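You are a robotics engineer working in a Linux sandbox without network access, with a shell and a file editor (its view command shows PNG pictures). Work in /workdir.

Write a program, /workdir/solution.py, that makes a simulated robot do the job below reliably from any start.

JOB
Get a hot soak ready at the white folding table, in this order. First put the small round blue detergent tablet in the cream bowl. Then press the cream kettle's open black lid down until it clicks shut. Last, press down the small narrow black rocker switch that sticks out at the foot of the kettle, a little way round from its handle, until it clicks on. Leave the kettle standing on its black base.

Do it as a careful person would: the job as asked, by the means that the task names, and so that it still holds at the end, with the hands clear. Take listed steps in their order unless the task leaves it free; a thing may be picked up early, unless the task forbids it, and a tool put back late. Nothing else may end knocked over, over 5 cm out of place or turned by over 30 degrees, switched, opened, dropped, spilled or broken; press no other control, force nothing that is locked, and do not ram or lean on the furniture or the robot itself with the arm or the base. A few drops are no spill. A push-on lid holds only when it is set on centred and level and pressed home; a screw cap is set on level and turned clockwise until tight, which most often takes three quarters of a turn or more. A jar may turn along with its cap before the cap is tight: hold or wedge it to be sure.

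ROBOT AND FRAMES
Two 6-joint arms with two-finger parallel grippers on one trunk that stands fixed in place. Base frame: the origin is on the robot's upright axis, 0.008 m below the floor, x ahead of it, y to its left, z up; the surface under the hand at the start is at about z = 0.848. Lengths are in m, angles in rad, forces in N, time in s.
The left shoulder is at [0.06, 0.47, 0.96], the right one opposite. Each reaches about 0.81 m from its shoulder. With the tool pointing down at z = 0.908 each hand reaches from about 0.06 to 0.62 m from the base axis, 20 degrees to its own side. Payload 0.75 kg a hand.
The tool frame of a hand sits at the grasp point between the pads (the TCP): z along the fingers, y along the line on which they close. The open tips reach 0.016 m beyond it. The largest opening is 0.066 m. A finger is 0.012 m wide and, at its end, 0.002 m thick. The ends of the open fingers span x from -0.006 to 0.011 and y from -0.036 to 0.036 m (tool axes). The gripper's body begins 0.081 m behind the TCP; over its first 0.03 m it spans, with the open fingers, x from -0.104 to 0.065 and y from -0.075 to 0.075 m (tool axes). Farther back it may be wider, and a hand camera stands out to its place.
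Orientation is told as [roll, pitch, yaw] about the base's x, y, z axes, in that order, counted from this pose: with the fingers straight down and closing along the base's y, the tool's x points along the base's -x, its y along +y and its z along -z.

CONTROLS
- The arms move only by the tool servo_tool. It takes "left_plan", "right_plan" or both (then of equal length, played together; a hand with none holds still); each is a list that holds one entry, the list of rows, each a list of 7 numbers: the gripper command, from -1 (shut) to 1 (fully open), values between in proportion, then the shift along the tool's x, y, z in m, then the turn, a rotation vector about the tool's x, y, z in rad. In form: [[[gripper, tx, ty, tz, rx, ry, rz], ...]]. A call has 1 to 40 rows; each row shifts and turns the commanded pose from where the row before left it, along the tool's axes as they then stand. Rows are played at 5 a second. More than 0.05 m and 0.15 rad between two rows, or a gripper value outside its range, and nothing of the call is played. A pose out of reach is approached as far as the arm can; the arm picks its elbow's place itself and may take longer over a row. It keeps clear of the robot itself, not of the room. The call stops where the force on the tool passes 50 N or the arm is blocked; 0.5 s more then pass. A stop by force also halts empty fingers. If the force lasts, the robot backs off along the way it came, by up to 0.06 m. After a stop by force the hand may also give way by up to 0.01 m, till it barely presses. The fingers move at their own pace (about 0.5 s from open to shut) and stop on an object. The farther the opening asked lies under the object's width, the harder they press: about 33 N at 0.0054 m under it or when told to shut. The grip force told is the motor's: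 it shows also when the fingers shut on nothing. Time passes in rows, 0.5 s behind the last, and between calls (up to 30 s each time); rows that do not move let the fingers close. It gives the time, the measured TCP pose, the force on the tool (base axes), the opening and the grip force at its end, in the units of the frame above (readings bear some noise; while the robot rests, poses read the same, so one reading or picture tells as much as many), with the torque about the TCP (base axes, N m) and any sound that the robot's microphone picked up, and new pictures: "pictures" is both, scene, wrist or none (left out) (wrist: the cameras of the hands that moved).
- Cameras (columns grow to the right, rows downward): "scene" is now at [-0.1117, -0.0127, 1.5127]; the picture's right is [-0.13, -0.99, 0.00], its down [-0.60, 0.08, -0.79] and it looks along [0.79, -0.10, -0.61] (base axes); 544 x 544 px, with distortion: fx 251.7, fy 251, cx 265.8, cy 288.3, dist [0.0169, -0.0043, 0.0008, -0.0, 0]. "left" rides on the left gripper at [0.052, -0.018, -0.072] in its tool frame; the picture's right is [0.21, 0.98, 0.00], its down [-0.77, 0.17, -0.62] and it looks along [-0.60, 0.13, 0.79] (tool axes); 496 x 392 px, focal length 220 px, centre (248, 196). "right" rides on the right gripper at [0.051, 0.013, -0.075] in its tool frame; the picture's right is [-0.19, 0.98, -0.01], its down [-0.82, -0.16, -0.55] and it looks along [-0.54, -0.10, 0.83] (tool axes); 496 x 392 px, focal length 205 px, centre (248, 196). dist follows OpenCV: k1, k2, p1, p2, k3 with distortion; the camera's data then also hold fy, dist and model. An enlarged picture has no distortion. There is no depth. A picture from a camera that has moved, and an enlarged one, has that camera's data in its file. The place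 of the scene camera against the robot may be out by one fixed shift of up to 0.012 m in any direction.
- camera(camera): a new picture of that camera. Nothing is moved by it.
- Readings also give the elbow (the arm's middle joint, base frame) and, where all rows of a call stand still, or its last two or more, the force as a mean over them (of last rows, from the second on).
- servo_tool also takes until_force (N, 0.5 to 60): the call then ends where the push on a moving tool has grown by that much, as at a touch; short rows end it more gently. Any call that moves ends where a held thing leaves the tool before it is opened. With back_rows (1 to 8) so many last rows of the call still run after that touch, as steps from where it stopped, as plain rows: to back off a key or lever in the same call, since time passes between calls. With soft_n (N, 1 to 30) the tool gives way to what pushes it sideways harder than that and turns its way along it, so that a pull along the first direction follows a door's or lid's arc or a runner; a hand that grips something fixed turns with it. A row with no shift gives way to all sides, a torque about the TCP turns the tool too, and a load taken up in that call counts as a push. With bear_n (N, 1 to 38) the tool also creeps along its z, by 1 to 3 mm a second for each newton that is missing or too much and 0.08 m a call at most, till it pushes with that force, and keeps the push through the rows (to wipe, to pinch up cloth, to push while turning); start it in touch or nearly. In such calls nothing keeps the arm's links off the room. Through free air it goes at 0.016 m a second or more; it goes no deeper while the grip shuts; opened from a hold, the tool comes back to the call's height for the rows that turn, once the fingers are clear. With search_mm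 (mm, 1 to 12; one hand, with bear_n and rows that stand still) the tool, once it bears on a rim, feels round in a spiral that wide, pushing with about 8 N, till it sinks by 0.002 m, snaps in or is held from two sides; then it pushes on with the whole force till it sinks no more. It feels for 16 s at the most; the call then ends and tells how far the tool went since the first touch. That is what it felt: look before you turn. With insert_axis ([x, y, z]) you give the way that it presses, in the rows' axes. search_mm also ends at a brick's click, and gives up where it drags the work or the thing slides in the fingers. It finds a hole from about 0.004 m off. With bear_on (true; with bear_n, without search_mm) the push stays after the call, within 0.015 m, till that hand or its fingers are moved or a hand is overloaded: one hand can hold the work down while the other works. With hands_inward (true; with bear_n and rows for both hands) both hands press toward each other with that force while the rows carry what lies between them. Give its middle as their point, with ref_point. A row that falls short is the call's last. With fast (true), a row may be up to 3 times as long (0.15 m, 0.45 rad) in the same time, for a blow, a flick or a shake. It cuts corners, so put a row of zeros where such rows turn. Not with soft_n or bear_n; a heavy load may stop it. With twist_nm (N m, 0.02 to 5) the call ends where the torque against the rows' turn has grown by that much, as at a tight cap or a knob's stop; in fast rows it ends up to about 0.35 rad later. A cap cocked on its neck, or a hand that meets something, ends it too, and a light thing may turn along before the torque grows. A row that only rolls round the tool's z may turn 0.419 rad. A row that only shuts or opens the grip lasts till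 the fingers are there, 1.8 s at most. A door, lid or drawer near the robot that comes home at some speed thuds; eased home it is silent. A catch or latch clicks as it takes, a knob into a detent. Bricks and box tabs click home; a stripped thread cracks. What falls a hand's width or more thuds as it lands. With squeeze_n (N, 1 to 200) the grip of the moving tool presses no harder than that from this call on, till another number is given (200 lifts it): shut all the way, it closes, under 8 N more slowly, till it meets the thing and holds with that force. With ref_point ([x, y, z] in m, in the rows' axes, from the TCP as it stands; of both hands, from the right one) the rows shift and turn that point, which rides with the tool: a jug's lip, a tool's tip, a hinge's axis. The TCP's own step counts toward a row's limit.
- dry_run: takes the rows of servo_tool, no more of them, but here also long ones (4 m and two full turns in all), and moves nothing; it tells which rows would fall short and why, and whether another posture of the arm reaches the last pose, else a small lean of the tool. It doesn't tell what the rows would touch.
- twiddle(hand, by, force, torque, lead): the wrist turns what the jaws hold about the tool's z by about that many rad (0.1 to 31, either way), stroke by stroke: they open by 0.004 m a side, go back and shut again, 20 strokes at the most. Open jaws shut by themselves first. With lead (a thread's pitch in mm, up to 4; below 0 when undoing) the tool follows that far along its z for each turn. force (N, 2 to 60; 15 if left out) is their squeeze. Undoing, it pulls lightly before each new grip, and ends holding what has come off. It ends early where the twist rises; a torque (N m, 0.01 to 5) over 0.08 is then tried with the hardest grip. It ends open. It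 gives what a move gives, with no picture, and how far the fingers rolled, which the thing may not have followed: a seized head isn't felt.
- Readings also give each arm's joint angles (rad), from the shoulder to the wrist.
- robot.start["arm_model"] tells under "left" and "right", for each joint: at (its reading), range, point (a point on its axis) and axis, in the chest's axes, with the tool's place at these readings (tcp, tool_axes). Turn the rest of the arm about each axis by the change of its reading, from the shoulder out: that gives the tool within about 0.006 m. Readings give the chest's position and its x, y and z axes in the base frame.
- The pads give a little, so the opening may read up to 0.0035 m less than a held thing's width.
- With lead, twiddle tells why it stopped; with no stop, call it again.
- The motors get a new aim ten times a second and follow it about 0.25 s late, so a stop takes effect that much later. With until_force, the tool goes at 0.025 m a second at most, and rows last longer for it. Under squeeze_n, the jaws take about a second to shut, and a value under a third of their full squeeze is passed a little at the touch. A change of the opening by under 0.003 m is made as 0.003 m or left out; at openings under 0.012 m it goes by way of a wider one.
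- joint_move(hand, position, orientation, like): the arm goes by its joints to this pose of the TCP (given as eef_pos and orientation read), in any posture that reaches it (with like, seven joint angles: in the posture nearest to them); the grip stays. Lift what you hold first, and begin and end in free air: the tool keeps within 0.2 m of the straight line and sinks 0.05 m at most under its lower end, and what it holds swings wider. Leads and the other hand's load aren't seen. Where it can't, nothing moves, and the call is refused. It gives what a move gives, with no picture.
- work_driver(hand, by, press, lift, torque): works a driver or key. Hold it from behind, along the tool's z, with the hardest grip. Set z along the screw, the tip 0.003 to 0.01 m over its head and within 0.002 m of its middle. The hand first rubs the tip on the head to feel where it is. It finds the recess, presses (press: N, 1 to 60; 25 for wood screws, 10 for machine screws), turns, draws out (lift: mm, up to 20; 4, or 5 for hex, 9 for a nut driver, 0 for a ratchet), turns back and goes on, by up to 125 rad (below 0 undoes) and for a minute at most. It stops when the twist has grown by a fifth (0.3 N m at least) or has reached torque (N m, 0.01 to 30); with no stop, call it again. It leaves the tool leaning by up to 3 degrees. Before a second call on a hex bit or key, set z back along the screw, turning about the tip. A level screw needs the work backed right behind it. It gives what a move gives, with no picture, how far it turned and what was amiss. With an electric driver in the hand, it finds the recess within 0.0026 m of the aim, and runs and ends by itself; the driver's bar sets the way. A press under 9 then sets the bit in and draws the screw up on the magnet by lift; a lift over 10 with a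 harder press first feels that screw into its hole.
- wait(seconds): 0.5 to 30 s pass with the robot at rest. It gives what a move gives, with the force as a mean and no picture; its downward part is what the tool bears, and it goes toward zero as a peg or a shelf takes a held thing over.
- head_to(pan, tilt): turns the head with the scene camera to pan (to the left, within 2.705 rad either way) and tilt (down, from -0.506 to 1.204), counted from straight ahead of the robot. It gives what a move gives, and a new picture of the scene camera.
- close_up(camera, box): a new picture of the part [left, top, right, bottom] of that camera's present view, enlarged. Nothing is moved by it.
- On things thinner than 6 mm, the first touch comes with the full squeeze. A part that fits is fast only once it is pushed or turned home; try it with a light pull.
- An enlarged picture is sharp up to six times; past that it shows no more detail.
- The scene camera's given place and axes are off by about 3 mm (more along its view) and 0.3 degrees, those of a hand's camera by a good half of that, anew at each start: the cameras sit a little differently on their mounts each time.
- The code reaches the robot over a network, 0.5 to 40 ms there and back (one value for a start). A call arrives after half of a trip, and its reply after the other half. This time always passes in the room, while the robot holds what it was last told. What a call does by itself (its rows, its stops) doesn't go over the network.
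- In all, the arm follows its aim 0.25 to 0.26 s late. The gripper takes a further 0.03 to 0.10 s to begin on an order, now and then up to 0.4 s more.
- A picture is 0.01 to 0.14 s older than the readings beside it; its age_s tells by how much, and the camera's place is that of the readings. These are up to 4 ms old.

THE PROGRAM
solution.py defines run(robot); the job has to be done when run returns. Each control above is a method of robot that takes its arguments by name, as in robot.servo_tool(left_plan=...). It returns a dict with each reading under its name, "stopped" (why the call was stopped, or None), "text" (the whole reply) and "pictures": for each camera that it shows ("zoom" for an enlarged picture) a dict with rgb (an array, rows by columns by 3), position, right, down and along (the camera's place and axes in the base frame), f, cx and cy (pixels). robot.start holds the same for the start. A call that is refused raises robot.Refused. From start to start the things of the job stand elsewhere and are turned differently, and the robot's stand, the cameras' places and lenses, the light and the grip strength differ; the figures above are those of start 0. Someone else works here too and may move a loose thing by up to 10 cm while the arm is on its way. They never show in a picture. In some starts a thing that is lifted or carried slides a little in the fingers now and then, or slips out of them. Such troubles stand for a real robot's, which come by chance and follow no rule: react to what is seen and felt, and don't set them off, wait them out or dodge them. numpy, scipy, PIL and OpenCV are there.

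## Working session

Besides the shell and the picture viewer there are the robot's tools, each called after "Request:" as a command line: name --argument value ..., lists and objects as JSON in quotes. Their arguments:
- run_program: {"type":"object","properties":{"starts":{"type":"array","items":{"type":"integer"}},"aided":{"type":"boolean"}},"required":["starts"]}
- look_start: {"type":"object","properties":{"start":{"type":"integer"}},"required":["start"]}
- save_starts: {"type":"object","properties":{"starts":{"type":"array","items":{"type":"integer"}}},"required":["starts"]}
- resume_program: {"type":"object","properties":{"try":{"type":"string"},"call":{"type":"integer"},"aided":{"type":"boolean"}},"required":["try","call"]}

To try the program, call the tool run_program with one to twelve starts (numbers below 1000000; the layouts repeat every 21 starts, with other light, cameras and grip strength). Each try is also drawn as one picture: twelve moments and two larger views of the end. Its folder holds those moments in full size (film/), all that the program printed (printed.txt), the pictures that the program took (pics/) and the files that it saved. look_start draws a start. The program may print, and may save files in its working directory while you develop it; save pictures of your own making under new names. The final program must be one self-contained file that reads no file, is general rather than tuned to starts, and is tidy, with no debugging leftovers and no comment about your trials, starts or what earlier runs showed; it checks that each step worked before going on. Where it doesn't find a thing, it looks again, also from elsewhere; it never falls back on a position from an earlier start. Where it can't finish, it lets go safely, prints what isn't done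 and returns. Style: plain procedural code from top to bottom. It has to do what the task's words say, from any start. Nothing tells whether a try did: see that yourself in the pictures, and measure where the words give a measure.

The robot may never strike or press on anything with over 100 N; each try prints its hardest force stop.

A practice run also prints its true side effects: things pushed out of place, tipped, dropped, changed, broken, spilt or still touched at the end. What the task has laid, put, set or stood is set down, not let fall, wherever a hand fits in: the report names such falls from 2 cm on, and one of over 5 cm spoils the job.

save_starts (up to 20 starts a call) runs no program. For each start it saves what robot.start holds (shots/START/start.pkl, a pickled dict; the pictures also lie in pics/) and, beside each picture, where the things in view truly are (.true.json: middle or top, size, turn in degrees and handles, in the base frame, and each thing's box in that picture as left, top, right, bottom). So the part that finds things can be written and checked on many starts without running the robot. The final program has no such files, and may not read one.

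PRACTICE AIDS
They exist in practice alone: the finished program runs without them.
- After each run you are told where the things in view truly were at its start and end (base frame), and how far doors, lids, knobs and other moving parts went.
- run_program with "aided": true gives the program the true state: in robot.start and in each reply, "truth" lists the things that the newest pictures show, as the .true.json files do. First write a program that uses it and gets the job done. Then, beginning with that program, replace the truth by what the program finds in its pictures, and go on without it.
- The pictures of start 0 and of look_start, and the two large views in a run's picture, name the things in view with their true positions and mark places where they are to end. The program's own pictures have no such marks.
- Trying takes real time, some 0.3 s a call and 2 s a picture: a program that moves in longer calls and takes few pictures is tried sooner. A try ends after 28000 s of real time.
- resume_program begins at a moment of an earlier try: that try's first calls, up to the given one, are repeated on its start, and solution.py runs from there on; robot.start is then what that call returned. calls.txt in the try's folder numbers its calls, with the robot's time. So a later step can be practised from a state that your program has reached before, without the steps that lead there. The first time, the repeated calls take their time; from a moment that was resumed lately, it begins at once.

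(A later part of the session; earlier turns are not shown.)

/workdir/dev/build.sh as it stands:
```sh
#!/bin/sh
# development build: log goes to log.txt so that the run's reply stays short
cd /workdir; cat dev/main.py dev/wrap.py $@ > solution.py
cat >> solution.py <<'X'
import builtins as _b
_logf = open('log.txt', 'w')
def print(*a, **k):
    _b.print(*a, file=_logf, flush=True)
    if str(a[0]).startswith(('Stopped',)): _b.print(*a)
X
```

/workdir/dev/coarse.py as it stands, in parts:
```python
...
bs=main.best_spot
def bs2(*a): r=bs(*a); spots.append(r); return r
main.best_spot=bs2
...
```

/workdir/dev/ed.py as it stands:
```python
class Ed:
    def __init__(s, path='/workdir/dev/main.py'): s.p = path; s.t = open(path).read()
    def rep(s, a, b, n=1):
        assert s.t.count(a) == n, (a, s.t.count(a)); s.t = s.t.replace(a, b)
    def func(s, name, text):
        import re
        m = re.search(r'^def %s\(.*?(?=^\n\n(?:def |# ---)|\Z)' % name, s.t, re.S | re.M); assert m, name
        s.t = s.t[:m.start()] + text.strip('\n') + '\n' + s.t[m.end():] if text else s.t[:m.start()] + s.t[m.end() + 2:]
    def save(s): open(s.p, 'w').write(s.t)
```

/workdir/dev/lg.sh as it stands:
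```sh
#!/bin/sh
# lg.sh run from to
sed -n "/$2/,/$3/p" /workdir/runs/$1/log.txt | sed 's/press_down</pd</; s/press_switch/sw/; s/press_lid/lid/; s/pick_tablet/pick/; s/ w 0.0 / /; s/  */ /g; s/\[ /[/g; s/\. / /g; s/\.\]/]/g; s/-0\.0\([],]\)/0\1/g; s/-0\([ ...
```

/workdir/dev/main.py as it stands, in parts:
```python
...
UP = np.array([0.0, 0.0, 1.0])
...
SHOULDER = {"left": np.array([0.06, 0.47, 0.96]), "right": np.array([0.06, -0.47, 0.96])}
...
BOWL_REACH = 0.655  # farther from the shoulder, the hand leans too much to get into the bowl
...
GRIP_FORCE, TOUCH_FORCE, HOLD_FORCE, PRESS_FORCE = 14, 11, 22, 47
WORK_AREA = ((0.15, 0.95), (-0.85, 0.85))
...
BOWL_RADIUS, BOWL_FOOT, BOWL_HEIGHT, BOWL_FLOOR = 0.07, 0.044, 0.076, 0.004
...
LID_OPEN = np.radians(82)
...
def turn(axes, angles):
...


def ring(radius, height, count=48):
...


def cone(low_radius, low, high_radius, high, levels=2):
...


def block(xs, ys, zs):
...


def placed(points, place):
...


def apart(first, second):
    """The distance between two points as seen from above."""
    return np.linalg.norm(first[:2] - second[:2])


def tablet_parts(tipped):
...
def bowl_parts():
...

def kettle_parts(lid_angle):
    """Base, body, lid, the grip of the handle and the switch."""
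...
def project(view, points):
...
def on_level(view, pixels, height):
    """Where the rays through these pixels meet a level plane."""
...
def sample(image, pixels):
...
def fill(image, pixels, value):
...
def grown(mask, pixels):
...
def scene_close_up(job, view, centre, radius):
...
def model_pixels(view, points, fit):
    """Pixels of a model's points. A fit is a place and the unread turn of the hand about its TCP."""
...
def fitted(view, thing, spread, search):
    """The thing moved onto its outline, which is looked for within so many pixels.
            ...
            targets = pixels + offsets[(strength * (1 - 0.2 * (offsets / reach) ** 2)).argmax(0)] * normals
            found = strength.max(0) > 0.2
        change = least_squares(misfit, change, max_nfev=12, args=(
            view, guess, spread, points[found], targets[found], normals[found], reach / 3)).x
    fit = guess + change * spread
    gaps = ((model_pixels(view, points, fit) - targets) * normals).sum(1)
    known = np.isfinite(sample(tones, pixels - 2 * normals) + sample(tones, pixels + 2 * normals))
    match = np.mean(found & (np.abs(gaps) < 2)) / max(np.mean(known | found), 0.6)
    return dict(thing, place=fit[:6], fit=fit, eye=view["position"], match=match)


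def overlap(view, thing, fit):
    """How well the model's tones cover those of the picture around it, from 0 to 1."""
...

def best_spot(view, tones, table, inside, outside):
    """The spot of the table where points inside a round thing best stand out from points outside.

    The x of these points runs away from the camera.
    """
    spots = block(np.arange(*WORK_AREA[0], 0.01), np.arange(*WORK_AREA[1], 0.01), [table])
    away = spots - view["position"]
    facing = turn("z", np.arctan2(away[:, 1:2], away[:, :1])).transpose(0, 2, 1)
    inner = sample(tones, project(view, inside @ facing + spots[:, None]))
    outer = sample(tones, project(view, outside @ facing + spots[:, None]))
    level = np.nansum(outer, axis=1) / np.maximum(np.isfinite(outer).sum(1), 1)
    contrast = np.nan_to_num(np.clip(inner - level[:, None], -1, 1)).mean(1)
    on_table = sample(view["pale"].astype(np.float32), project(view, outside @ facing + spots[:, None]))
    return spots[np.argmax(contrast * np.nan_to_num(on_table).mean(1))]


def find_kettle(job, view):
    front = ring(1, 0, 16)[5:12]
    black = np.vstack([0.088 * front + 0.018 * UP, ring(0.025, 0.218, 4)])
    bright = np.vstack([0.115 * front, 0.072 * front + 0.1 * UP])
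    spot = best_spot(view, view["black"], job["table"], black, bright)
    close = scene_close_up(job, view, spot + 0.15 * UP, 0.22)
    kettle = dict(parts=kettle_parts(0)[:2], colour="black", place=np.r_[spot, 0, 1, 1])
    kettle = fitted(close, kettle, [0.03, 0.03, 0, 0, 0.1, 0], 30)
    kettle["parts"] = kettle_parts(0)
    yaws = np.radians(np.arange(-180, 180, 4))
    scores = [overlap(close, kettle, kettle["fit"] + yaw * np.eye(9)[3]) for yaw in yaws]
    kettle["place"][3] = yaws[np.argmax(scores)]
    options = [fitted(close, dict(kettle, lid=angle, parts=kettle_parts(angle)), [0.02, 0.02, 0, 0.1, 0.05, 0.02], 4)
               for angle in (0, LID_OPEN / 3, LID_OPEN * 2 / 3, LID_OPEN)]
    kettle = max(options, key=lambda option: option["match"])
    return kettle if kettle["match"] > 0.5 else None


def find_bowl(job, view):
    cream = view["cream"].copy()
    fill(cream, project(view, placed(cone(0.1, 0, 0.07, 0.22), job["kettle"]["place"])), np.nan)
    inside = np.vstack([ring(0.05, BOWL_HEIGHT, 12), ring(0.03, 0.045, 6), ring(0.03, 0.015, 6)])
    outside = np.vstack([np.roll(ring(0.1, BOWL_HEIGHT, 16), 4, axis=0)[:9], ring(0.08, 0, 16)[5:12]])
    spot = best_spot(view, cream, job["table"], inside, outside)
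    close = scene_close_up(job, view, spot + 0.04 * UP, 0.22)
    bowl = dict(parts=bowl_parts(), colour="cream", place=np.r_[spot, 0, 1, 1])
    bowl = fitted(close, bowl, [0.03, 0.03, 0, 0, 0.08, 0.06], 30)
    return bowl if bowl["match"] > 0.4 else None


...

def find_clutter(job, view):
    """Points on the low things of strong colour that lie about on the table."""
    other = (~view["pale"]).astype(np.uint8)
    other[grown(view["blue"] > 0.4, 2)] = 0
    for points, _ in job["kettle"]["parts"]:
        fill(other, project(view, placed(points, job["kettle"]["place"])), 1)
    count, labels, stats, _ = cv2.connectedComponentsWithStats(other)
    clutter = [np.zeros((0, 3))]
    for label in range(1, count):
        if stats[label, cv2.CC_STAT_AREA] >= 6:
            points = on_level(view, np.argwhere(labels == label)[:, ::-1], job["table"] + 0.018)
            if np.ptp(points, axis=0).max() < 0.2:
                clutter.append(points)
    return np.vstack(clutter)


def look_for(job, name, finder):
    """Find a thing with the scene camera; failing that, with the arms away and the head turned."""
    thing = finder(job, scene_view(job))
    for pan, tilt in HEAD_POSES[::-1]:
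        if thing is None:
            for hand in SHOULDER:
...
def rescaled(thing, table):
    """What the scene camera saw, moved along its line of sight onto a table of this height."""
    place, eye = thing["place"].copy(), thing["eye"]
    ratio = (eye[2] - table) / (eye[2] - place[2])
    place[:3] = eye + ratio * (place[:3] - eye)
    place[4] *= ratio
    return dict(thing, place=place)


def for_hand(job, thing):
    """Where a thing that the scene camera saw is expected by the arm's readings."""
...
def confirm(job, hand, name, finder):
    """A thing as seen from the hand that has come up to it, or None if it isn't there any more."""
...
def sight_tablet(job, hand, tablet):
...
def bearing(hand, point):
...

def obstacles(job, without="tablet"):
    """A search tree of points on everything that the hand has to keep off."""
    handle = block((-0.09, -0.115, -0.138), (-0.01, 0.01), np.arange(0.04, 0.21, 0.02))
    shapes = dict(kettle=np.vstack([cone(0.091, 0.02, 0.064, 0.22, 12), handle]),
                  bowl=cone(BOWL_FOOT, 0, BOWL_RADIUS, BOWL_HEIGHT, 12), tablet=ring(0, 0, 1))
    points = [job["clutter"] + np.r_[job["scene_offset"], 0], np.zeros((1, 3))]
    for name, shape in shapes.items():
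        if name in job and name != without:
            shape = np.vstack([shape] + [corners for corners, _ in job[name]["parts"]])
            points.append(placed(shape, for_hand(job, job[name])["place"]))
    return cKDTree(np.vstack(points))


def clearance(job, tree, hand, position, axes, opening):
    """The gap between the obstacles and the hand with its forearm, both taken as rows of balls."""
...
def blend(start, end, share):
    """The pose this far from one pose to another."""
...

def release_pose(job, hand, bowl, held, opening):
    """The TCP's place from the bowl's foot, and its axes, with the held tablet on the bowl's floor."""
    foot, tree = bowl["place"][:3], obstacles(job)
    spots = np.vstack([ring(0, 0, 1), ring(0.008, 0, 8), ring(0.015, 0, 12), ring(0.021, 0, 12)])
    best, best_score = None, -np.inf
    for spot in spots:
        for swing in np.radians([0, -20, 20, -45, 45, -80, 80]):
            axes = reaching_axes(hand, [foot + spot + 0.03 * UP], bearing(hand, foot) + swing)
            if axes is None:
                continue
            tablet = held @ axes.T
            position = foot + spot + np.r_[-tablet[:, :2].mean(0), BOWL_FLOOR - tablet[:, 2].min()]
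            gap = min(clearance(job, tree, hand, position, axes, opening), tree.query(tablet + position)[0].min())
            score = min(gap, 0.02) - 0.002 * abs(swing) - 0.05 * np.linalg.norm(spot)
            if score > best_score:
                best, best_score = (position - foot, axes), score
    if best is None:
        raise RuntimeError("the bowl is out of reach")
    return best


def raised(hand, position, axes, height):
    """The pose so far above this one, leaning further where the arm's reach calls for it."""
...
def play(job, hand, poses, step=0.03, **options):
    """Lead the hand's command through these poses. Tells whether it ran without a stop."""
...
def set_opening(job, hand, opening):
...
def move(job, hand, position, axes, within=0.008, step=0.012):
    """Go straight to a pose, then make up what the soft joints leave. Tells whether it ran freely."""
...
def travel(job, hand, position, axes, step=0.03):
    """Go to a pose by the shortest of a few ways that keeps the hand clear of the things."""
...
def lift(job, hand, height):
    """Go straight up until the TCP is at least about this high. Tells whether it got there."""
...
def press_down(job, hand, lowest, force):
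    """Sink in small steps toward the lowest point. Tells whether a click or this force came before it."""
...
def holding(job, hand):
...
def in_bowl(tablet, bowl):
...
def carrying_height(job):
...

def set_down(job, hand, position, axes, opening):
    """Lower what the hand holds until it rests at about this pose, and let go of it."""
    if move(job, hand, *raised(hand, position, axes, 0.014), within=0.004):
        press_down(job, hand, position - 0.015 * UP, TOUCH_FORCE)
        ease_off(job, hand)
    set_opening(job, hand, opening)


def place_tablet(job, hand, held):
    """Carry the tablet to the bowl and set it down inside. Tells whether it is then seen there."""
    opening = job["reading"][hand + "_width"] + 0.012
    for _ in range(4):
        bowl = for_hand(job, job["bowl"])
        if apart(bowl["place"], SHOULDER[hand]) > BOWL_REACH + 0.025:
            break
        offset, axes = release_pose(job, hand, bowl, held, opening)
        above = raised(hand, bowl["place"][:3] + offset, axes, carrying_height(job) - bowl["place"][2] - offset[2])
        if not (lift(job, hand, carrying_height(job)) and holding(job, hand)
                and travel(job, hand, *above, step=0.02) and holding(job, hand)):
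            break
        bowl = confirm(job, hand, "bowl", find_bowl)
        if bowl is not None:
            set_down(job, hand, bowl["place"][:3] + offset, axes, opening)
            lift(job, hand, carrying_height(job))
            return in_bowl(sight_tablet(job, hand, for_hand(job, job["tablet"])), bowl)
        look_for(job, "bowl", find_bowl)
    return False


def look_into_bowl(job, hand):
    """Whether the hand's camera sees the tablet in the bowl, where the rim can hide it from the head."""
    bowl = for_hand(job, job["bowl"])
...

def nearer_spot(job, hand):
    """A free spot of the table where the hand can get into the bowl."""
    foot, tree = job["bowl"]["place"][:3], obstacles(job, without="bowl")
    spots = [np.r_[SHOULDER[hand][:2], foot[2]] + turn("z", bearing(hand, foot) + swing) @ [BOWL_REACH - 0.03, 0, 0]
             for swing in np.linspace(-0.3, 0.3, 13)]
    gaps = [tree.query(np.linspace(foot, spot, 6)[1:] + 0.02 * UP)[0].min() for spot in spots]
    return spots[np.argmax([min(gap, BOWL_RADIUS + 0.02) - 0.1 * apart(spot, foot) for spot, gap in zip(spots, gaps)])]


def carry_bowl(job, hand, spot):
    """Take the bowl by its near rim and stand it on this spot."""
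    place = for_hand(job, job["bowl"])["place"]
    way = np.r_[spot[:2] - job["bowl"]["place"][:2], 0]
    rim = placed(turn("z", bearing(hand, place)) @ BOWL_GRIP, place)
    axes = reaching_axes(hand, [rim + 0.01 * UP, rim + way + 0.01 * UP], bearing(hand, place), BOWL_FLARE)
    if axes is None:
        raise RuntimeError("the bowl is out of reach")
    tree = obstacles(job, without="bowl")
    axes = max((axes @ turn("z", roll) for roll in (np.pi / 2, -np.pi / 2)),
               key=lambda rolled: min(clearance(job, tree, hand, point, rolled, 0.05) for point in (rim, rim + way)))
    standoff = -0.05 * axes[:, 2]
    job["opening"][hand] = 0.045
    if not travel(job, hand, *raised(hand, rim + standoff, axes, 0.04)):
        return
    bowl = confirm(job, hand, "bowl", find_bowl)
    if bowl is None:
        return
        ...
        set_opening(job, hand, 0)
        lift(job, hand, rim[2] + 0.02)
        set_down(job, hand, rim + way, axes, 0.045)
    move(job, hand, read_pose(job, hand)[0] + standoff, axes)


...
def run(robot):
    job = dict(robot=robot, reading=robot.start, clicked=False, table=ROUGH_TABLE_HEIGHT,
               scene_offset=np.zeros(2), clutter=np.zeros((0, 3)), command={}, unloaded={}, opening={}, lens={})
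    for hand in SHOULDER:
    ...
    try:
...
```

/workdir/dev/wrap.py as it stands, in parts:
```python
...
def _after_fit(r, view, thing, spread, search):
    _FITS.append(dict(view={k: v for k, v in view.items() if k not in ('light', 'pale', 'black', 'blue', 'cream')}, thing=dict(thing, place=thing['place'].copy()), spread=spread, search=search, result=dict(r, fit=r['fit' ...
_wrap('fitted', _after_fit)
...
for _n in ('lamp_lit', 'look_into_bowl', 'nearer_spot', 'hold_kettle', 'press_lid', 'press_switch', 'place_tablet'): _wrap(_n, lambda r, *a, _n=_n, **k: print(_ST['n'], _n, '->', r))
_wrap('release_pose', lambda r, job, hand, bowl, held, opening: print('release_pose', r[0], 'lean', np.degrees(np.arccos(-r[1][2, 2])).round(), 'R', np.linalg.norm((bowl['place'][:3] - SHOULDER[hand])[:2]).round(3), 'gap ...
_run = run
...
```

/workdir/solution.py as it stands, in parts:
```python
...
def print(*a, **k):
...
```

View /workdir/dev/m.png

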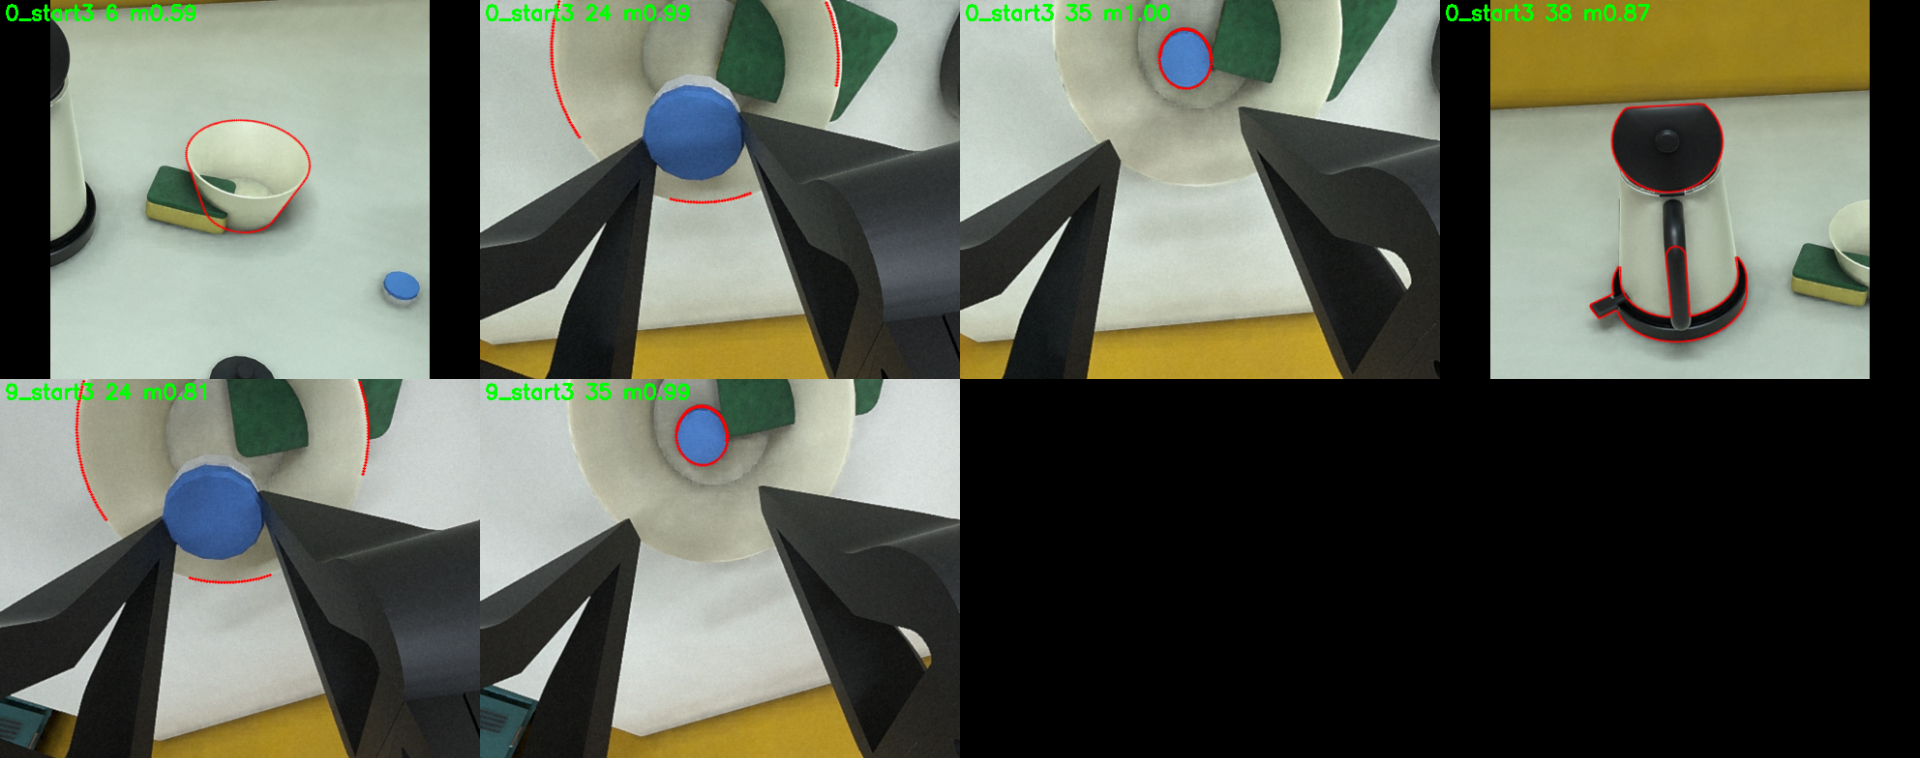

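```bash
cd /workdir && cp dev/main.py dev/main_v3.py && python3 - <<'E'
import sys; sys.path.insert(0,'dev')
from ed import Ed
e=Ed()
e.rep('eye=view["position"], match=match)','view=view, match=match)')
e.rep('thing["place"].copy(), thing["eye"]','thing["place"].copy(), thing["view"]["position"]')
e.func('best_spot','''
def likely_spots(view, tones, table, inside, outside):
    """The three spots of the table where points inside a round thing best stand out from points outside.

    The x of these points runs away from the camera.
    """
    spots = block(np.arange(*WORK_AREA[0], 0.01), np.arange(*WORK_AREA[1], 0.01), [table])
    away = spots - view["position"]
    facing = turn("z", np.arctan2(away[:, 1:2], away[:, :1])).transpose(0, 2, 1)
    inner = sample(tones, project(view, inside @ facing + spots[:, None]))
    outer = sample(tones, project(view, outside @ facing + spots[:, None]))
    level = np.nansum(outer, axis=1) / np.maximum(np.isfinite(outer).sum(1), 1)
    contrast = np.nan_to_num(np.clip(inner - level[:, None], -1, 1)).mean(1)
    on_table = sample(view["pale"].astype(np.float32), project(view, outside @ facing + spots[:, None]))
    scores, best = contrast * np.nan_to_num(on_table).mean(1), []
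    for _ in range(3):
        best.append(spots[np.argmax(scores)])
        scores[apart(spots, best[-1]) < 0.1] = -np.inf
    return best
''')
e.func('apart','''
def apart(first, second):
    """The distance between points as seen from above."""
    return np.linalg.norm(first[..., :2] - second[..., :2], axis=-1)
''')
e.func('find_kettle','''
def fit_kettle(view, spot):
    """The kettle at this spot: first its foot, then the way it is turned, then how far its lid is open."""
    kettle = dict(parts=kettle_parts(0)[:2], colour="black", place=np.r_[spot, 0, 1, 1])
    kettle = dict(fitted(view, kettle, [0.03, 0.03, 0, 0, 0.1, 0], 30), parts=kettle_parts(0))
    yaws = np.radians(np.arange(-180, 180, 4))
    scores = [overlap(view, kettle, kettle["fit"] + yaw * np.eye(9)[3]) for yaw in yaws]
    kettle["place"][3] = yaws[np.argmax(scores)]
    options = [fitted(view, dict(kettle, lid=angle, parts=kettle_parts(angle)), [0.02, 0.02, 0, 0.1, 0.05, 0.02], 4)
               for angle in np.linspace(0, LID_OPEN, 4)]
    return max(options, key=lambda option: option["match"])


def find_kettle(job, view):
    front = ring(1, 0, 16)[5:12]
    black = np.vstack([0.088 * front + 0.018 * UP, ring(0.025, 0.218, 4)])
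    bright = np.vstack([0.115 * front, 0.072 * front + 0.1 * UP])
    for spot in likely_spots(view, view["black"], job["table"], black, bright):
        kettle = fit_kettle(scene_close_up(job, view, spot + 0.15 * UP, 0.22), spot)
        if kettle["match"] > 0.5:
            return kettle
    return None
''')
e.func('find_bowl','''
def without_kettle(job, view):
    cream = view["cream"].copy()
    fill(cream, project(view, placed(cone(0.095, 0, 0.066, 0.22), job["kettle"]["place"])), np.nan)
    return dict(view, cream=cream)


def find_bowl(job, view):
    inside = np.vstack([ring(0.05, BOWL_HEIGHT, 12), ring(0.03, 0.045, 6), ring(0.03, 0.015, 6)])
    outside = np.vstack([np.roll(ring(0.1, BOWL_HEIGHT, 16), 4, axis=0)[:9], ring(0.08, 0, 16)[5:12]])
    spots = likely_spots(view, without_kettle(job, view)["cream"], job["table"], inside, outside)
    if "bowl" in job:
        spots.insert(1, rescaled(job["bowl"], job["table"])["place"][:3])
    for spot in spots:
        close = without_kettle(job, scene_close_up(job, view, spot + 0.04 * UP, 0.22))
        bowl = dict(parts=bowl_parts(), colour="cream", place=np.r_[spot, 0, 1, 1])
        bowl = fitted(close, bowl, [0.03, 0.03, 0, 0, 0.08, 0.04], 30)
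        if bowl["match"] > 0.42:
            return bowl
    return None
''')
e.func('find_clutter','''
def find_clutter(job, view):
    """Points on each of the low things of strong colour that lie about on the table."""
    other = (~view["pale"]).astype(np.uint8)
    other[grown(view["blue"] > 0.4, 2)] = 0
    for points, _ in job["kettle"]["parts"]:
        fill(other, project(view, placed(points, job["kettle"]["place"])), 1)
    count, labels, stats, _ = cv2.connectedComponentsWithStats(other)
    patches = [on_level(view, np.argwhere(labels == label)[:, ::-1], job["table"] + 0.018)
               for label in range(1, count) if stats[label, cv2.CC_STAT_AREA] >= 6]
    return [points for points in patches if np.ptp(points, axis=0).max() < 0.2]


def bowl_contents(bowl):
    """Points, from the bowl's foot, on what already lies in the bowl in the picture that it was found in."""
    view = bowl["view"]
    other = np.isnan(view["cream"]) & ~grown(view["blue"] > 0.3, 20)
    spots = np.vstack([ring(radius, 0.03, 24) for radius in np.arange(0.002, 0.05, 0.006)])
    spots = spots[sample(other.astype(np.float32), model_pixels(view, spots, bowl["fit"])) > 0.5]
    return np.vstack([spots - depth * UP for depth in (0, 0.008, 0.016, 0.024)])
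''')
e.func('obstacles','''
def obstacles(job, without="tablet"):
    """A search tree of points on everything that the hand has to keep off."""
    handle = block((-0.09, -0.115, -0.138), (-0.01, 0.01), np.arange(0.04, 0.21, 0.02))
    walls = dict(kettle=[cone(0.091, 0.02, 0.064, 0.22, 12), handle], tablet=[],
                 bowl=[cone(BOWL_FOOT, 0, BOWL_RADIUS, BOWL_HEIGHT, 12)])
    points = [np.zeros((1, 3))] + [patch + np.r_[job["scene_offset"], 0] for patch in job["clutter"]]
    for name in walls:
        if name in job and name != without:
            shape = np.vstack(walls[name] + [corners for corners, _ in job[name]["parts"]])
            points.append(placed(shape, for_hand(job, job[name])["place"]))
    return cKDTree(np.vstack(points))
''')
e.rep('''def release_pose(job, hand, bowl, held, opening):
    """The TCP's place from the bowl's foot, and its axes, with the held tablet on the bowl's floor."""
    foot, tree = bowl["place"][:3], obstacles(job)
''','''def release_pose(job, hand, held, opening, contents):
    """The TCP's place from the bowl's foot, and its axes, with the held tablet on the bowl's floor."""
    foot = for_hand(job, job["bowl"])["place"][:3]
    tree = cKDTree(np.vstack([obstacles(dict(job, clutter=[])).data, foot + contents]))
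''')
e.func('set_down','''
def set_down(job, hand, position, axes, opening):
    """Lower what the hand holds until it rests at about this pose, and let go of it."""
    if move(job, hand, *raised(hand, position, axes, 0.03), within=0.004):
        press_down(job, hand, position - 0.015 * UP, TOUCH_FORCE)
        pressing = job["command"][hand]
        play(job, hand, [blend(pressing, job["unloaded"].pop(hand, pressing), 0.6)])
    set_opening(job, hand, opening)
''')
e.func('place_tablet','''
def place_tablet(job, hand, held):
    """Carry the tablet to the bowl and set it down inside. Tells whether it is then seen there."""
    opening = job["reading"][hand + "_width"] + 0.012
    for _ in range(4):
        foot = for_hand(job, job["bowl"])["place"][:3]
        if apart(foot, SHOULDER[hand]) > BOWL_REACH + 0.025:
            break
        offset, axes = release_pose(job, hand, held, opening, np.zeros((0, 3)))
        height = carrying_height(job) - foot[2] - offset[2]
        if not (lift(job, hand, carrying_height(job)) and holding(job, hand)
                and travel(job, hand, *raised(hand, foot + offset, axes, height), step=0.02) and holding(job, hand)):
            break
        bowl = confirm(job, hand, "bowl", find_bowl)
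        if bowl is not None:
            offset, axes = release_pose(job, hand, held, opening, bowl_contents(bowl))
            move(job, hand, *raised(hand, bowl["place"][:3] + offset, axes, 0.7 * height), within=0.015)
            set_down(job, hand, bowl["place"][:3] + offset, axes, opening)
            lift(job, hand, carrying_height(job))
            return in_bowl(sight_tablet(job, hand, for_hand(job, job["tablet"])), bowl)
        look_for(job, "bowl", find_bowl)
    return False
''')
e.func('nearer_spot','''
def nearer_spot(job, hand):
    """A spot where the hand can get into the bowl, with room also for what lies against the bowl."""
    foot = for_hand(job, job["bowl"])["place"][:3]
    touches = [apart(patch, foot).min() < BOWL_RADIUS for patch in job["clutter"]]
    against = [patch for patch, touch in zip(job["clutter"], touches) if touch]
    others = [patch for patch, touch in zip(job["clutter"], touches) if not touch]
    carried = np.vstack([foot + cone(BOWL_RADIUS, 0.02, BOWL_RADIUS + 0.03, BOWL_HEIGHT)] + against)
    tree = obstacles(dict(job, clutter=others), without="bowl")
    best, best_score = None, -np.inf
    for margin in (0.02, 0.035, 0.05):
        for swing in np.linspace(-0.3, 0.3, 25):
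            spot = turn("z", bearing(hand, foot) + swing) @ [BOWL_REACH - margin, 0, 0]
            way = np.r_[(SHOULDER[hand] + spot - foot)[:2], 0]
            gap = min(tree.query(carried + share * way)[0].min() for share in (0.4, 0.7, 1))
            score = min(gap, 0.025) - 0.1 * np.linalg.norm(way) + 0.2 * margin
            if score > best_score:
                best, best_score = job["bowl"]["place"][:3] + way, score
    return best
''')
e.rep("        lift(job, hand, rim[2] + 0.02)\n","        lift(job, hand, rim[2] + 0.035)\n")
e.rep("        set_down(job, hand, rim + way, axes, 0.045)\n","        set_down(job, hand, rim + way, axes, 0.045)\n        job[\"bowl\"] = dict(job[\"bowl\"], place=job[\"bowl\"][\"place\"] + np.r_[way, 0, 0, 0])\n")
e.rep("clutter=np.zeros((0, 3)), command","clutter=[], command")
e.save()
w=Ed('/workdir/dev/wrap.py')
w.rep("""lambda r, job, hand, bowl, held, opening: print('release_pose', r[0], 'lean', np.degrees(np.arccos(-r[1][2, 2])).round(), 'R', np.linalg.norm((bowl['place'][:3] - SHOULDER[hand])[:2]).round(3), 'gap', round(clearance(job, obstacles(job), hand, bowl['place'][:3] + r[0], r[1], opening), 4))""",
"""lambda r, job, hand, held, opening, c: print('release_pose', r[0], 'contents', len(c), 'lean', np.degrees(np.arccos(-r[1][2, 2])).round(), 'R', apart(for_hand(job, job['bowl'])['place'], SHOULDER[hand]).round(3), 'gap', round(clearance(job, obstacles(dict(job, clutter=[])), hand, for_hand(job, job['bowl'])['place'][:3] + r[0], r[1], opening), 4))""")
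w.rep("thing=dict(thing, place=thing['place'].copy())","thing=dict(thing, place=thing['place'].copy(), view=None)")
w.rep("result=dict(r, fit=r['fit'].copy())","result=dict(r, fit=r['fit'].copy(), view=None)")
w.save()
c=Ed('/workdir/dev/coarse.py'); c.t=c.t.replace('best_spot','likely_spots').replace('spots.append(r)','spots.append(r[0])'); c.save()
E
python3 dev/coarse.py 0 3 | cut -c1-150; sh dev/build.sh
```

```text
0 radial kettle [ 3. -4.] (np.float64(0.78), np.float64(0.1)) bowl [ 0.5  -0.29] R 0.475 tab [ 3. -8.] 0.7
1 radial kettle [10.  6.] (np.float64(0.79), np.float64(-0.1)) bowl [ 0.49 -0.2 ] R 0.508 tab [ 3. -2.] 0.7
2 radial kettle [12. -6.] (np.float64(0.81), np.float64(-0.4)) bowl [ 0.5 -0.3] R 0.472 tab [  4. -10.] 0.7
```

Request:
run_program --starts '[16,32,9,10,12,13]' --aided true

```text
start 16: the program ran to its end; ended at 117 s after 137 calls; force stops 0; side effects: sponge tipped; starch bowl tipped; starch bowl was pushed out of place; picture: runs/013_start16/film.png
truly, at the start (base frame, m): detergent tablet middle [0.605, -0.516, 0.851], turned -4.0 degrees; kettle lid middle [0.528, -0.188, 1.117], turned to 81.8 degrees (shut 0.0, open 82.0); kettle switch middle [0.522, -0.091, 0.881], turned to 0.0 degrees (shut 0.0, open 14.0); flat basin stopper middle [0.555, -0.387, 0.856], turned 92.0 degrees; kettle middle [0.55, -0.187, 0.958], turned -178.0 degrees
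truly, at the end (base frame, m): starch bowl top [0.843, -0.448, 0.886], turned 18.0 degrees; kettle lid middle [0.528, -0.188, 1.117], turned to 81.8 degrees (shut 0.0, open 82.0); kettle switch middle [0.522, -0.091, 0.881], turned to 0.0 degrees (shut 0.0, open 14.0); flat basin stopper middle [0.555, -0.387, 0.856], turned 92.0 degrees; kettle middle [0.55, -0.187, 0.958], turned -178.0 degrees
truly, parts that move: kettle lid turns from 0 (shut) to 82 (open) degrees: 81.8 at the start, 81.8 to 81.8 on the way, 81.8 at the end; kettle switch turns from 0 (shut) to 14 (open) degrees: 0 at the start, 0 to 0 on the way, 0 at the end
Stopped: the bowl is nowhere to be seen. Not done: put the tablet in the bowl; shut the kettle's lid; switch the kettle on

start 32: the program ran to its end; ended at 127 s after 133 calls; force stops 0; side effects: none; picture: runs/013_start32/film.png
truly, at the start (base frame, m): detergent tablet middle [0.494, -0.369, 0.839], turned 39.0 degrees; kettle lid middle [0.482, -0.003, 1.113], turned to 81.7 degrees (shut 0.0, open 82.0); kettle switch middle [0.488, 0.098, 0.87], turned to 0.0 degrees (shut 0.0, open 14.0); flat basin stopper middle [0.425, -0.198, 0.843], turned 85.0 degrees
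truly, at the end (base frame, m): detergent tablet middle [0.569, -0.245, 0.843], turned 29.0 degrees; starch bowl top [0.587, -0.244, 0.834], turned 118.0 degrees; kettle lid middle [0.535, -0.007, 1.053], turned to -0.0 degrees (shut 0.0, open 82.0); kettle switch middle [0.49, 0.097, 0.86], turned to 14.0 degrees (shut 0.0, open 14.0); flat basin stopper middle [0.425, -0.198, 0.843], turned 85.0 degrees
truly, parts that move: kettle lid turns from 0 (shut) to 82 (open) degrees: 81.7 at the start, -0 to 81.7 on the way, -0 at the end; kettle switch turns from 0 (shut) to 14 (open) degrees: 0 at the start, 0 to 14 on the way, 14 at the end

start 9: the program ran to its end; ended at 132 s after 131 calls; force stops 0; side effects: none; picture: runs/013_start9/film.png
truly, at the start (base frame, m): detergent tablet middle [0.545, -0.388, 0.846], turned -57.0 degrees; kettle lid middle [0.537, -0.006, 1.114], turned to 81.8 degrees (shut 0.0, open 82.0); kettle switch middle [0.545, 0.092, 0.876], turned to 0.0 degrees (shut 0.0, open 14.0); flat basin stopper middle [0.432, -0.196, 0.851], turned 84.0 degrees
truly, at the end (base frame, m): detergent tablet middle [0.621, -0.216, 0.85], turned -46.0 degrees; kettle lid middle [0.587, -0.011, 1.056], turned to -0.0 degrees (shut 0.0, open 82.0); kettle switch middle [0.545, 0.091, 0.867], turned to 14.0 degrees (shut 0.0, open 14.0); flat basin stopper middle [0.432, -0.196, 0.851], turned 84.0 degrees
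truly, parts that move: kettle lid turns from 0 (shut) to 82 (open) degrees: 81.8 at the start, -0 to 81.8 on the way, -0 at the end; kettle switch turns from 0 (shut) to 14 (open) degrees: 0 at the start, 0 to 14 on the way, 14 at the end

start 10: the program ran to its end; ended at 137 s after 142 calls; force stops 0; side effects: none; picture: runs/013_start10/film.png
truly, at the start (base frame, m): detergent tablet middle [0.34, -0.345, 0.856], turned 164.0 degrees; kettle lid middle [0.484, 0.044, 1.123], turned to 81.8 degrees (shut 0.0, open 82.0); kettle switch middle [0.479, 0.141, 0.886], turned to 0.0 degrees (shut 0.0, open 14.0); starch bowl middle [0.509, -0.257, 0.886], turned 13.0 degrees
truly, at the end (base frame, m): detergent tablet middle [0.51, -0.256, 0.86], turned 160.0 degrees; starch bowl top [0.509, -0.257, 0.852], turned 13.0 degrees; kettle lid middle [0.534, 0.045, 1.065], turned to -0.0 degrees (shut 0.0, open 82.0); kettle switch middle [0.479, 0.141, 0.877], turned to 14.0 degrees (shut 0.0, open 14.0); starch bowl middle [0.509, -0.257, 0.886], turned 13.0 degrees
truly, parts that move: kettle lid turns from 0 (shut) to 82 (open) degrees: 81.8 at the start, -0 to 81.8 on the way, -0 at the end; kettle switch turns from 0 (shut) to 14 (open) degrees: 0 at the start, 0 to 14 on the way, 14 at the end
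solution.py:1115: RuntimeWarning: invalid value encountered in arccos
  _wrap('release_pose', lambda r, job, hand, held, opening, c: print('release_pose', r[0], 'contents', len(c), 'lean', np.degrees(np.arccos(-r[1][2, 2])).round(), 'R', apart(for_hand(job, job['bowl'])['place'], SHOULDER[hand]).round(3), 'gap', round(clearance(job, obstacles(dict(job, clutter=[])), hand, for_hand(job, job['bowl'])['place'][:3] + r[0], r[1], opening), 4)))

start 12: the program ran to its end; ended at 125 s after 127 calls; force stops 0; side effects: none; picture: runs/013_start12/film.png
truly, at the start (base frame, m): detergent tablet middle [0.334, -0.329, 0.84], turned 11.0 degrees; kettle lid middle [0.515, 0.024, 1.122], turned to 81.7 degrees (shut 0.0, open 82.0); kettle switch middle [0.51, 0.127, 0.872], turned to 0.0 degrees (shut 0.0, open 14.0)
truly, at the end (base frame, m): detergent tablet middle [0.599, -0.219, 0.844], turned 10.0 degrees; kettle lid middle [0.568, 0.025, 1.061], turned to -0.0 degrees (shut 0.0, open 82.0); kettle switch middle [0.511, 0.126, 0.862], turned to 14.0 degrees (shut 0.0, open 14.0)
truly, parts that move: kettle lid turns from 0 (shut) to 82 (open) degrees: 81.7 at the start, -0 to 81.7 on the way, -0 at the end; kettle switch turns from 0 (shut) to 14 (open) degrees: 0 at the start, 0 to 14 on the way, 14 at the end

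start 13: the program ran to its end; ended at 131 s after 137 calls; force stops 0; side effects: none; picture: runs/013_start13/film.png
truly, at the start (base frame, m): detergent tablet middle [0.336, -0.298, 0.841], turned -133.0 degrees; kettle lid middle [0.504, 0.029, 1.112], turned to 81.7 degrees (shut 0.0, open 82.0); kettle switch middle [0.501, 0.129, 0.872], turned to 0.0 degrees (shut 0.0, open 14.0); starch bowl middle [0.535, -0.298, 0.871], turned 108.0 degrees; flat basin stopper middle [0.349, -0.209, 0.846], turned 90.0 degrees
truly, at the end (base frame, m): detergent tablet middle [0.54, -0.299, 0.845], turned -156.0 degrees; starch bowl top [0.537, -0.298, 0.837], turned 108.0 degrees; kettle lid middle [0.555, 0.029, 1.053], turned to -0.0 degrees (shut 0.0, open 82.0); kettle switch middle [0.502, 0.128, 0.862], turned to 14.0 degrees (shut 0.0, open 14.0); starch bowl middle [0.537, -0.298, 0.871], turned 108.0 degrees; flat basin stopper middle [0.349, -0.209, 0.846], turned 90.0 degrees
truly, parts that move: kettle lid turns from 0 (shut) to 82 (open) degrees: 81.7 at the start, -0 to 81.7 on the way, -0 at the end; kettle switch turns from 0 (shut) to 14 (open) degrees: 0 at the start, 0 to 14 on the way, 14 at the end
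```

```bash
cd /workdir && sh dev/lg.sh 013_start16 nearer cpu | sed 's/ \[81.*//; s/turn \[[^]]*\]//; s/ size.*//; s/ F \[[^]]*\]//' | awk '!/pd</ || /MOVED/' | cut -c1-170 | awk 'NR<14 || NR>28' | head -100
```

```text
8 nearer_spot -> [0.6924 -0.4124 0.84 ]
 9 6.0 r travel<carry_bowl [0.7209 -0.4443 0.987 ] err [2 -1 1] lean 31 L -7 w 0.045
10 sight cream: [0.7974 -0.4301 0.8268 -0.0003 1.005 0.9539]  match 0.83 ERR [6 6 -15]
12 find_bowl cream: [0.8102 -0.4393 0.84 0 1.0017 0.9609]  match 0.54 ERR [19 -3 -2]
 13 8.0 r move<carry_bowl [0.7029 -0.4337 0.9047] err [-1 -1 -27] lean 29 L 1 w 0.0451
 14 8.9 r move<carry_bowl [0.7054 -0.4335 0.9217] err [-1 -1 -32] lean 28 L -8 w 0.045
 15 10.3 r move<carry_bowl [0.732 -0.4325 0.9205] err [-1 0 -2] lean 31 L -5 w 0.045
 16 11.4 r move<carry_bowl [0.7347 -0.4318 0.9026] err [1 0 5] lean 31 L 6 w 0.045
 17 12.1 r move<carry_bowl [0.733 -0.4322 0.8929] err [1 1 3] lean 31 L 5 w 0.045
 18 15.4 r set_opening<carry_bowl [0.732 -0.4332 0.8876] err [0 0 -3] lean 31 L 5 w 0.0044 BOWL MOVED [2 -4 15] tilt 18 yaw 1.0 foot 0.832
 19 16.5 r lift<carry_bowl [0.7294 -0.4334 0.9059] err [-3 -1 -27] lean 29 L -9 w 0.0044 BOWL MOVED [-2 1 15] tilt 16 yaw 1.0 foot 0.85
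 20 17.4 r lift<carry_bowl [0.731 -0.4355 0.9357] err [-1 -3 -21] lean 29 L -8 w 0.0044 BOWL MOVED [3 2 30] tilt 16 yaw 1.0 foot 0.878
 21 20.1 r move<set_down [0.6153 -0.4062 0.9187] err [0 -3 -23] lean 29 L -2 w 0.0043 BOWL MOVED [-116 27 -18] tilt 14 yaw 2.0 foot 0.864
 38 32.4 r pd<set_down [0.614 -0.405 0.8921] err [0 0 2] lean 28 L 5 w 0.0042 BOWL MOVED [1 -1 -1] tilt 14 yaw 2.0 foot 0.837
 39 33.1 r pd<set_down [0.6138 -0.4051 0.8892] err [0 -1 2] lean 28 L 0 w 0.0042 BOWL MOVED [-1 0 -3] tilt 14 yaw 3.0 foot 0.834
 40 33.9 r pd<set_down [0.6138 -0.4053 0.8874] err [0 0 3] lean 28 L 3 w 0.0042 BOWL MOVED [0 0 -2] tilt 14 yaw 3.0 foot 0.832
 41 34.7 r pd<set_down [0.6153 -0.4051 0.887 ] err [2 0 6] lean 28 L 5 w 0.0042 BOWL MOVED [2 0 0] tilt 14 yaw 3.0 foot 0.832
 45 37.5 r set_down<carry_bowl [0.6156 -0.4051 0.8865] err [-1 0 -8] lean 28 L 0 w 0.0042
 46 38.6 r set_opening<set_down [0.6162 -0.405 0.8866] err [-1 0 -8] lean 29 L 0 w 0.045 BOWL MOVED [3 -3 -9] tilt 1 yaw 2.0 foot 0.842
 47 40.2 r move<carry_bowl [0.5927 -0.4077 0.9213] err [2 -2 -16] lean 30 L -2 w 0.045
 48 41.4 r lift<rest [0.59 -0.4078 0.9591] err [-1 -2 -22] lean 29 L -8 w 0.045
 49 44.7 r travel<rest [0.3053 -0.4686 1.1535] err [5 1 -6] lean 1 L -7 w 0.045
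51 find_kettle black: [0.5975 -0.1861 0.84 0.0474 1.0091 1.0014]  match 0.88 lid 1.4 ERR sw [16 -2 -2] hinge [15 -1 1]
53 find_bowl cream: [0.6974 -0.4155 0.84 0 1.0006 0.9558]  match 0.83 
56 find_tablet blue: [0.6227 -0.5229 0.84 -0.0037 0.9727 0.99 ]  match 1.00 ERR [18 -7 -3]
 57 49.3 r travel<pick [0.6237 -0.5218 0.9746] err [0 -1 0] lean 2 L -6 w 0.057
58 sight_tablet blue: [0.5951 -0.5317 0.8559 -0.0277 0.9727 1 ]  match 1.00 ERR [-10 -16 13]
 59 50.9 r move<pick [0.5952 -0.5271 0.9083] err [-1 1 -20] lean 3 L 3 w 0.057 tab-tcp [-2 2 -57] foot 0.843 tilt 0
 60 51.8 r move<pick [0.594 -0.5288 0.9191] err [-2 1 -25] lean 3 L -7 w 0.057
 61 52.6 r move<pick [0.5961 -0.5292 0.9279] err [-1 1 -21] lean 3 L -7 w 0.057
62 sight_tablet blue: [0.5637 -0.5548 0.8583 0.0172 0.9495 1 ]  match 1.00 ERR [1 -6 15]
 63 54.0 r lift<pick [0.5973 -0.5325 1.0005] err [0 -2 -7] lean 1 L -7 w 0.057
 64 56.9 r travel<pick [0.5684 -0.5555 0.9755] err [2 0 -17] lean 3 L 3 w 0.057
 65 57.8 r move<travel [0.5663 -0.5555 0.9889] err [2 -1 -22] lean 3 L -7 w 0.057
66 sight_tablet blue: [0.5474 -0.5521 0.8617 -0.0312 0.9461 1 ]  match 1.00 ERR [-16 -3 19]
 67 59.4 r move<pick [0.549 -0.5527 0.9394] err [1 -1 -16] lean 2 L 2 w 0.057
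 68 60.1 r move<pick [0.5494 -0.5528 0.938 ] err [1 -1 -13] lean 2 L 2 w 0.057
69 sight_tablet blue: [0.5496 -0.5501 0.8522 -0.0434 0.9411 1 ]  match 0.95 ERR [-13 -1 9]
 70 61.5 r move<pick [0.5529 -0.5508 0.9145] err [2 -1 6] lean 0 L 5 w 0.057
 71 62.4 r move<pick [0.5517 -0.5506 0.9001] err [2 -1 6] lean 0 L 5 w 0.057 tab-tcp [11 2 -49] foot 0.843 tilt 0
72 sight_tablet blue: [0.5557 -0.5498 0.8465 0.0139 0.9549 1 ]  match 1.00 ERR [-7 -1 3]
 73 63.6 r move<pick [0.5586 -0.5502 0.8677] err [2 -1 5] lean 0 L 4 w 0.057 tab-tcp [4 1 -17] foot 0.843 tilt 0
74 sight_tablet blue: [0.5593 -0.5487 0.8431 -0.0087 0.9633 1 ]  match 0.97 ERR [-4 0 0]
 75 65.6 r set_opening<pick [0.5591 -0.5497 0.8654] err [2 -1 3] lean 0 L 1 w 0.034 tab-tcp [3 -3 -14] foot 0.843 tilt 0
release_pose [-0.0025 -0.0011 0.0288] contents 0 lean 10.0 R 0.621 gap 0.0115
 76 68.0 r lift<place_tablet [0.5571 -0.5488 0.9501] err [0 0 -21] lean 3 L -8 w 0.034 tab-tcp [3 -2 -14] foot 0.926 tilt 3
 77 68.9 r lift<place_tablet [0.5579 -0.5488 0.974 ] err [1 0 -22] lean 3 L -8 w 0.034 tab-tcp [3 -2 -14] foot 0.95 tilt 3
 78 71.5 r travel<place_tablet [0.6768 -0.4378 0.9696] err [0 -4 0] lean 15 L -6 w 0.034 tab-tcp [10 7 -12] foot 0.945 tilt 15
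79 sight cream: [0.6816 -0.4193 0.8387 -0.0002 0.9909 0.9558]  match 1.00 ERR [1 -7 -3]
81 find_bowl cream: [0.6895 -0.4111 0.8465 0 0.9893 0.9636]  match 0.79 ERR [9 1 4]
release_pose [0.0149 0.008 0.03 ] contents 136 lean 17.0 R 0.621 gap 0.012
 82 73.7 r move<place_tablet [0.6968 -0.4108 0.9325] err [0 -4 -1] lean 18 L -5 w 0.034 tab-tcp [11 10 -9] foot 0.908 tilt 19
 83 74.8 r move<set_down [0.6976 -0.4084 0.9006] err [1 -1 0] lean 17 L 2 w 0.034 tab-tcp [10 9 -11] foot 0.876 tilt 17
 93 82.1 r set_down<place_tablet [0.6967 -0.4095 0.8688] err [1 2 -8] lean 16 L -2 w 0.0339 tab-tcp [8 5 -9] foot 0.846 tilt 15
 94 83.2 r set_opening<set_down [0.6964 -0.4113 0.8684] err [1 1 -8] lean 16 L 4 w 0.0459 tab-tcp [5 6 -13] foot 0.847 tilt 1 BOWL MOVED [-1 0 0] tilt 1 yaw 2.0 foot 0.84
 95 85.7 r lift<place_tablet [0.697 -0.4141 0.9539] err [1 -2 -29] lean 21 L -5 w 0.0459
 96 86.6 r lift<place_tablet [0.6984 -0.4141 0.9753] err [3 -2 -28] lean 22 L -7 w 0.0459
97 sight_tablet blue: [0.6879 -0.4244 0.8507 0.043 0.9633 1 ]  match 0.99 ERR [-13 -19 4]
97 place_tablet -> True
 98 90.4 r travel<rest [0.3063 -0.4672 1.1587] err [6 3 -1] lean 0 L 0 w 0.0459
100 find_bowl cream: [0.6888 -0.4119 0.8465 0 0.993 0.9523]  match 0.83 
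 101 94.2 r travel<carry_bowl [0.5892 -0.4396 0.9934] err [-3 -2 0] lean 26 L -1 w 0.0459
102 sight cream: [0.6821 -0.4063 0.8375 -0.0001 0.993 0.9523]  match 0.93 ERR [2 6 -5]
104 find_bowl cream: [0.689 -0.4119 0.8465 0 0.9937 0.949 ]  match 0.87 ERR [9 0 4]
 105 96.2 r move<carry_bowl [0.5998 -0.4105 0.9509] err [1 -1 6] lean 26 L 5 w 0.0459
 106 97.7 r move<carry_bowl [0.6147 -0.4082 0.8946] err [-2 1 1] lean 26 L -1 w 0.0459
 107 100.2 r set_opening<carry_bowl [0.6161 -0.4097 0.8939] err [0 0 0] lean 26 L -1 w 0.0036 BOWL MOVED [1 3 11] tilt 13 yaw 7.0 foot 0.835
 108 101.5 r lift<carry_bowl [0.614 -0.4094 0.9126] err [-2 0 -27] lean 23 L -10 w 0.0036 BOWL MOVED [-3 2 15] tilt 10 yaw 8.0 foot 0.854
 109 102.4 r lift<carry_bowl [0.6163 -0.4094 0.9389] err [0 0 -28] lean 23 L -10 w 0.0035 BOWL MOVED [2 0 27] tilt 10 yaw 8.0 foot 0.88
 110 104.5 r move<set_down [0.6648 -0.4186 0.9636] err [-66 15 5] lean 27 L -3 BOWL MOVED [179 -67 -36] tilt 71 yaw 18.0 foot 0.792
 111 105.7 r set_opening<set_down [0.6648 -0.4186 0.9636] err [0 0 0] lean 27 L -3 w 0.0445 BOWL MOVED [-1 0 0] tilt 71 yaw 18.0 foot 0.793
 112 107.2 r move<carry_bowl [0.645 -0.4204 0.9944] err [2 0 -14] lean 26 L -1 w 0.0445 BOWL MOVED [1 0 0] tilt 71 yaw 18.0 foot 0.792
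 113 107.9 r move<carry_bowl [0.6409 -0.4208 1.0001] err [0 -1 -20] lean 25 L -8 w 0.0445
 114 111.2 r travel<rest [0.3017 -0.4711 1.1597] err [2 -1 0] lean 1 L 0 w 0.0445
119 find_bowl: None last match 0.00
125 find_bowl: None last match 0.36
131 find_bowl: None last match 0.27
137 find_bowl: None last match 0.00
Stopped: the bowl is nowhere to be seen Not done: put the tablet in the bowl; shut the kettle's lid; switch the kettle on
cpu 7.2
```

```bash
cd /workdir && grep -E "^ +110 " runs/013_start16/log.txt; ls runs/013_start16/ runs/013_start16/film; python3 dev/showfits.py 3 600 013_start16:97,102,116,117,122,123
```

```text
  110 104.5 r move<set_down [ 0.6648 -0.4186  0.9636] err [-66.  15.   5.] lean 27 F [-10   0  -3] L -3 w 0.0 BOWL MOVED [179. -67. -36.] tilt 71 yaw 18.0 foot 0.792 [81.8, 0.0] STOPPED:stopped in row 5 (right hand): the held thing left the tool; the commanded pose is now the measured one
runs/013_start16/:
calls.txt
film
film.png
fits.pkl
log.txt
pics
printed.txt
readings.pkl
solution.py

runs/013_start16/film:
00_0s.png
01_2s.png
02_11s.png
03_27s.png
04_45s.png
05_46s.png
06_68s.png
07_82s.png
08_100s.png
09_111s.png
10_115s.png
11_117s.png
```

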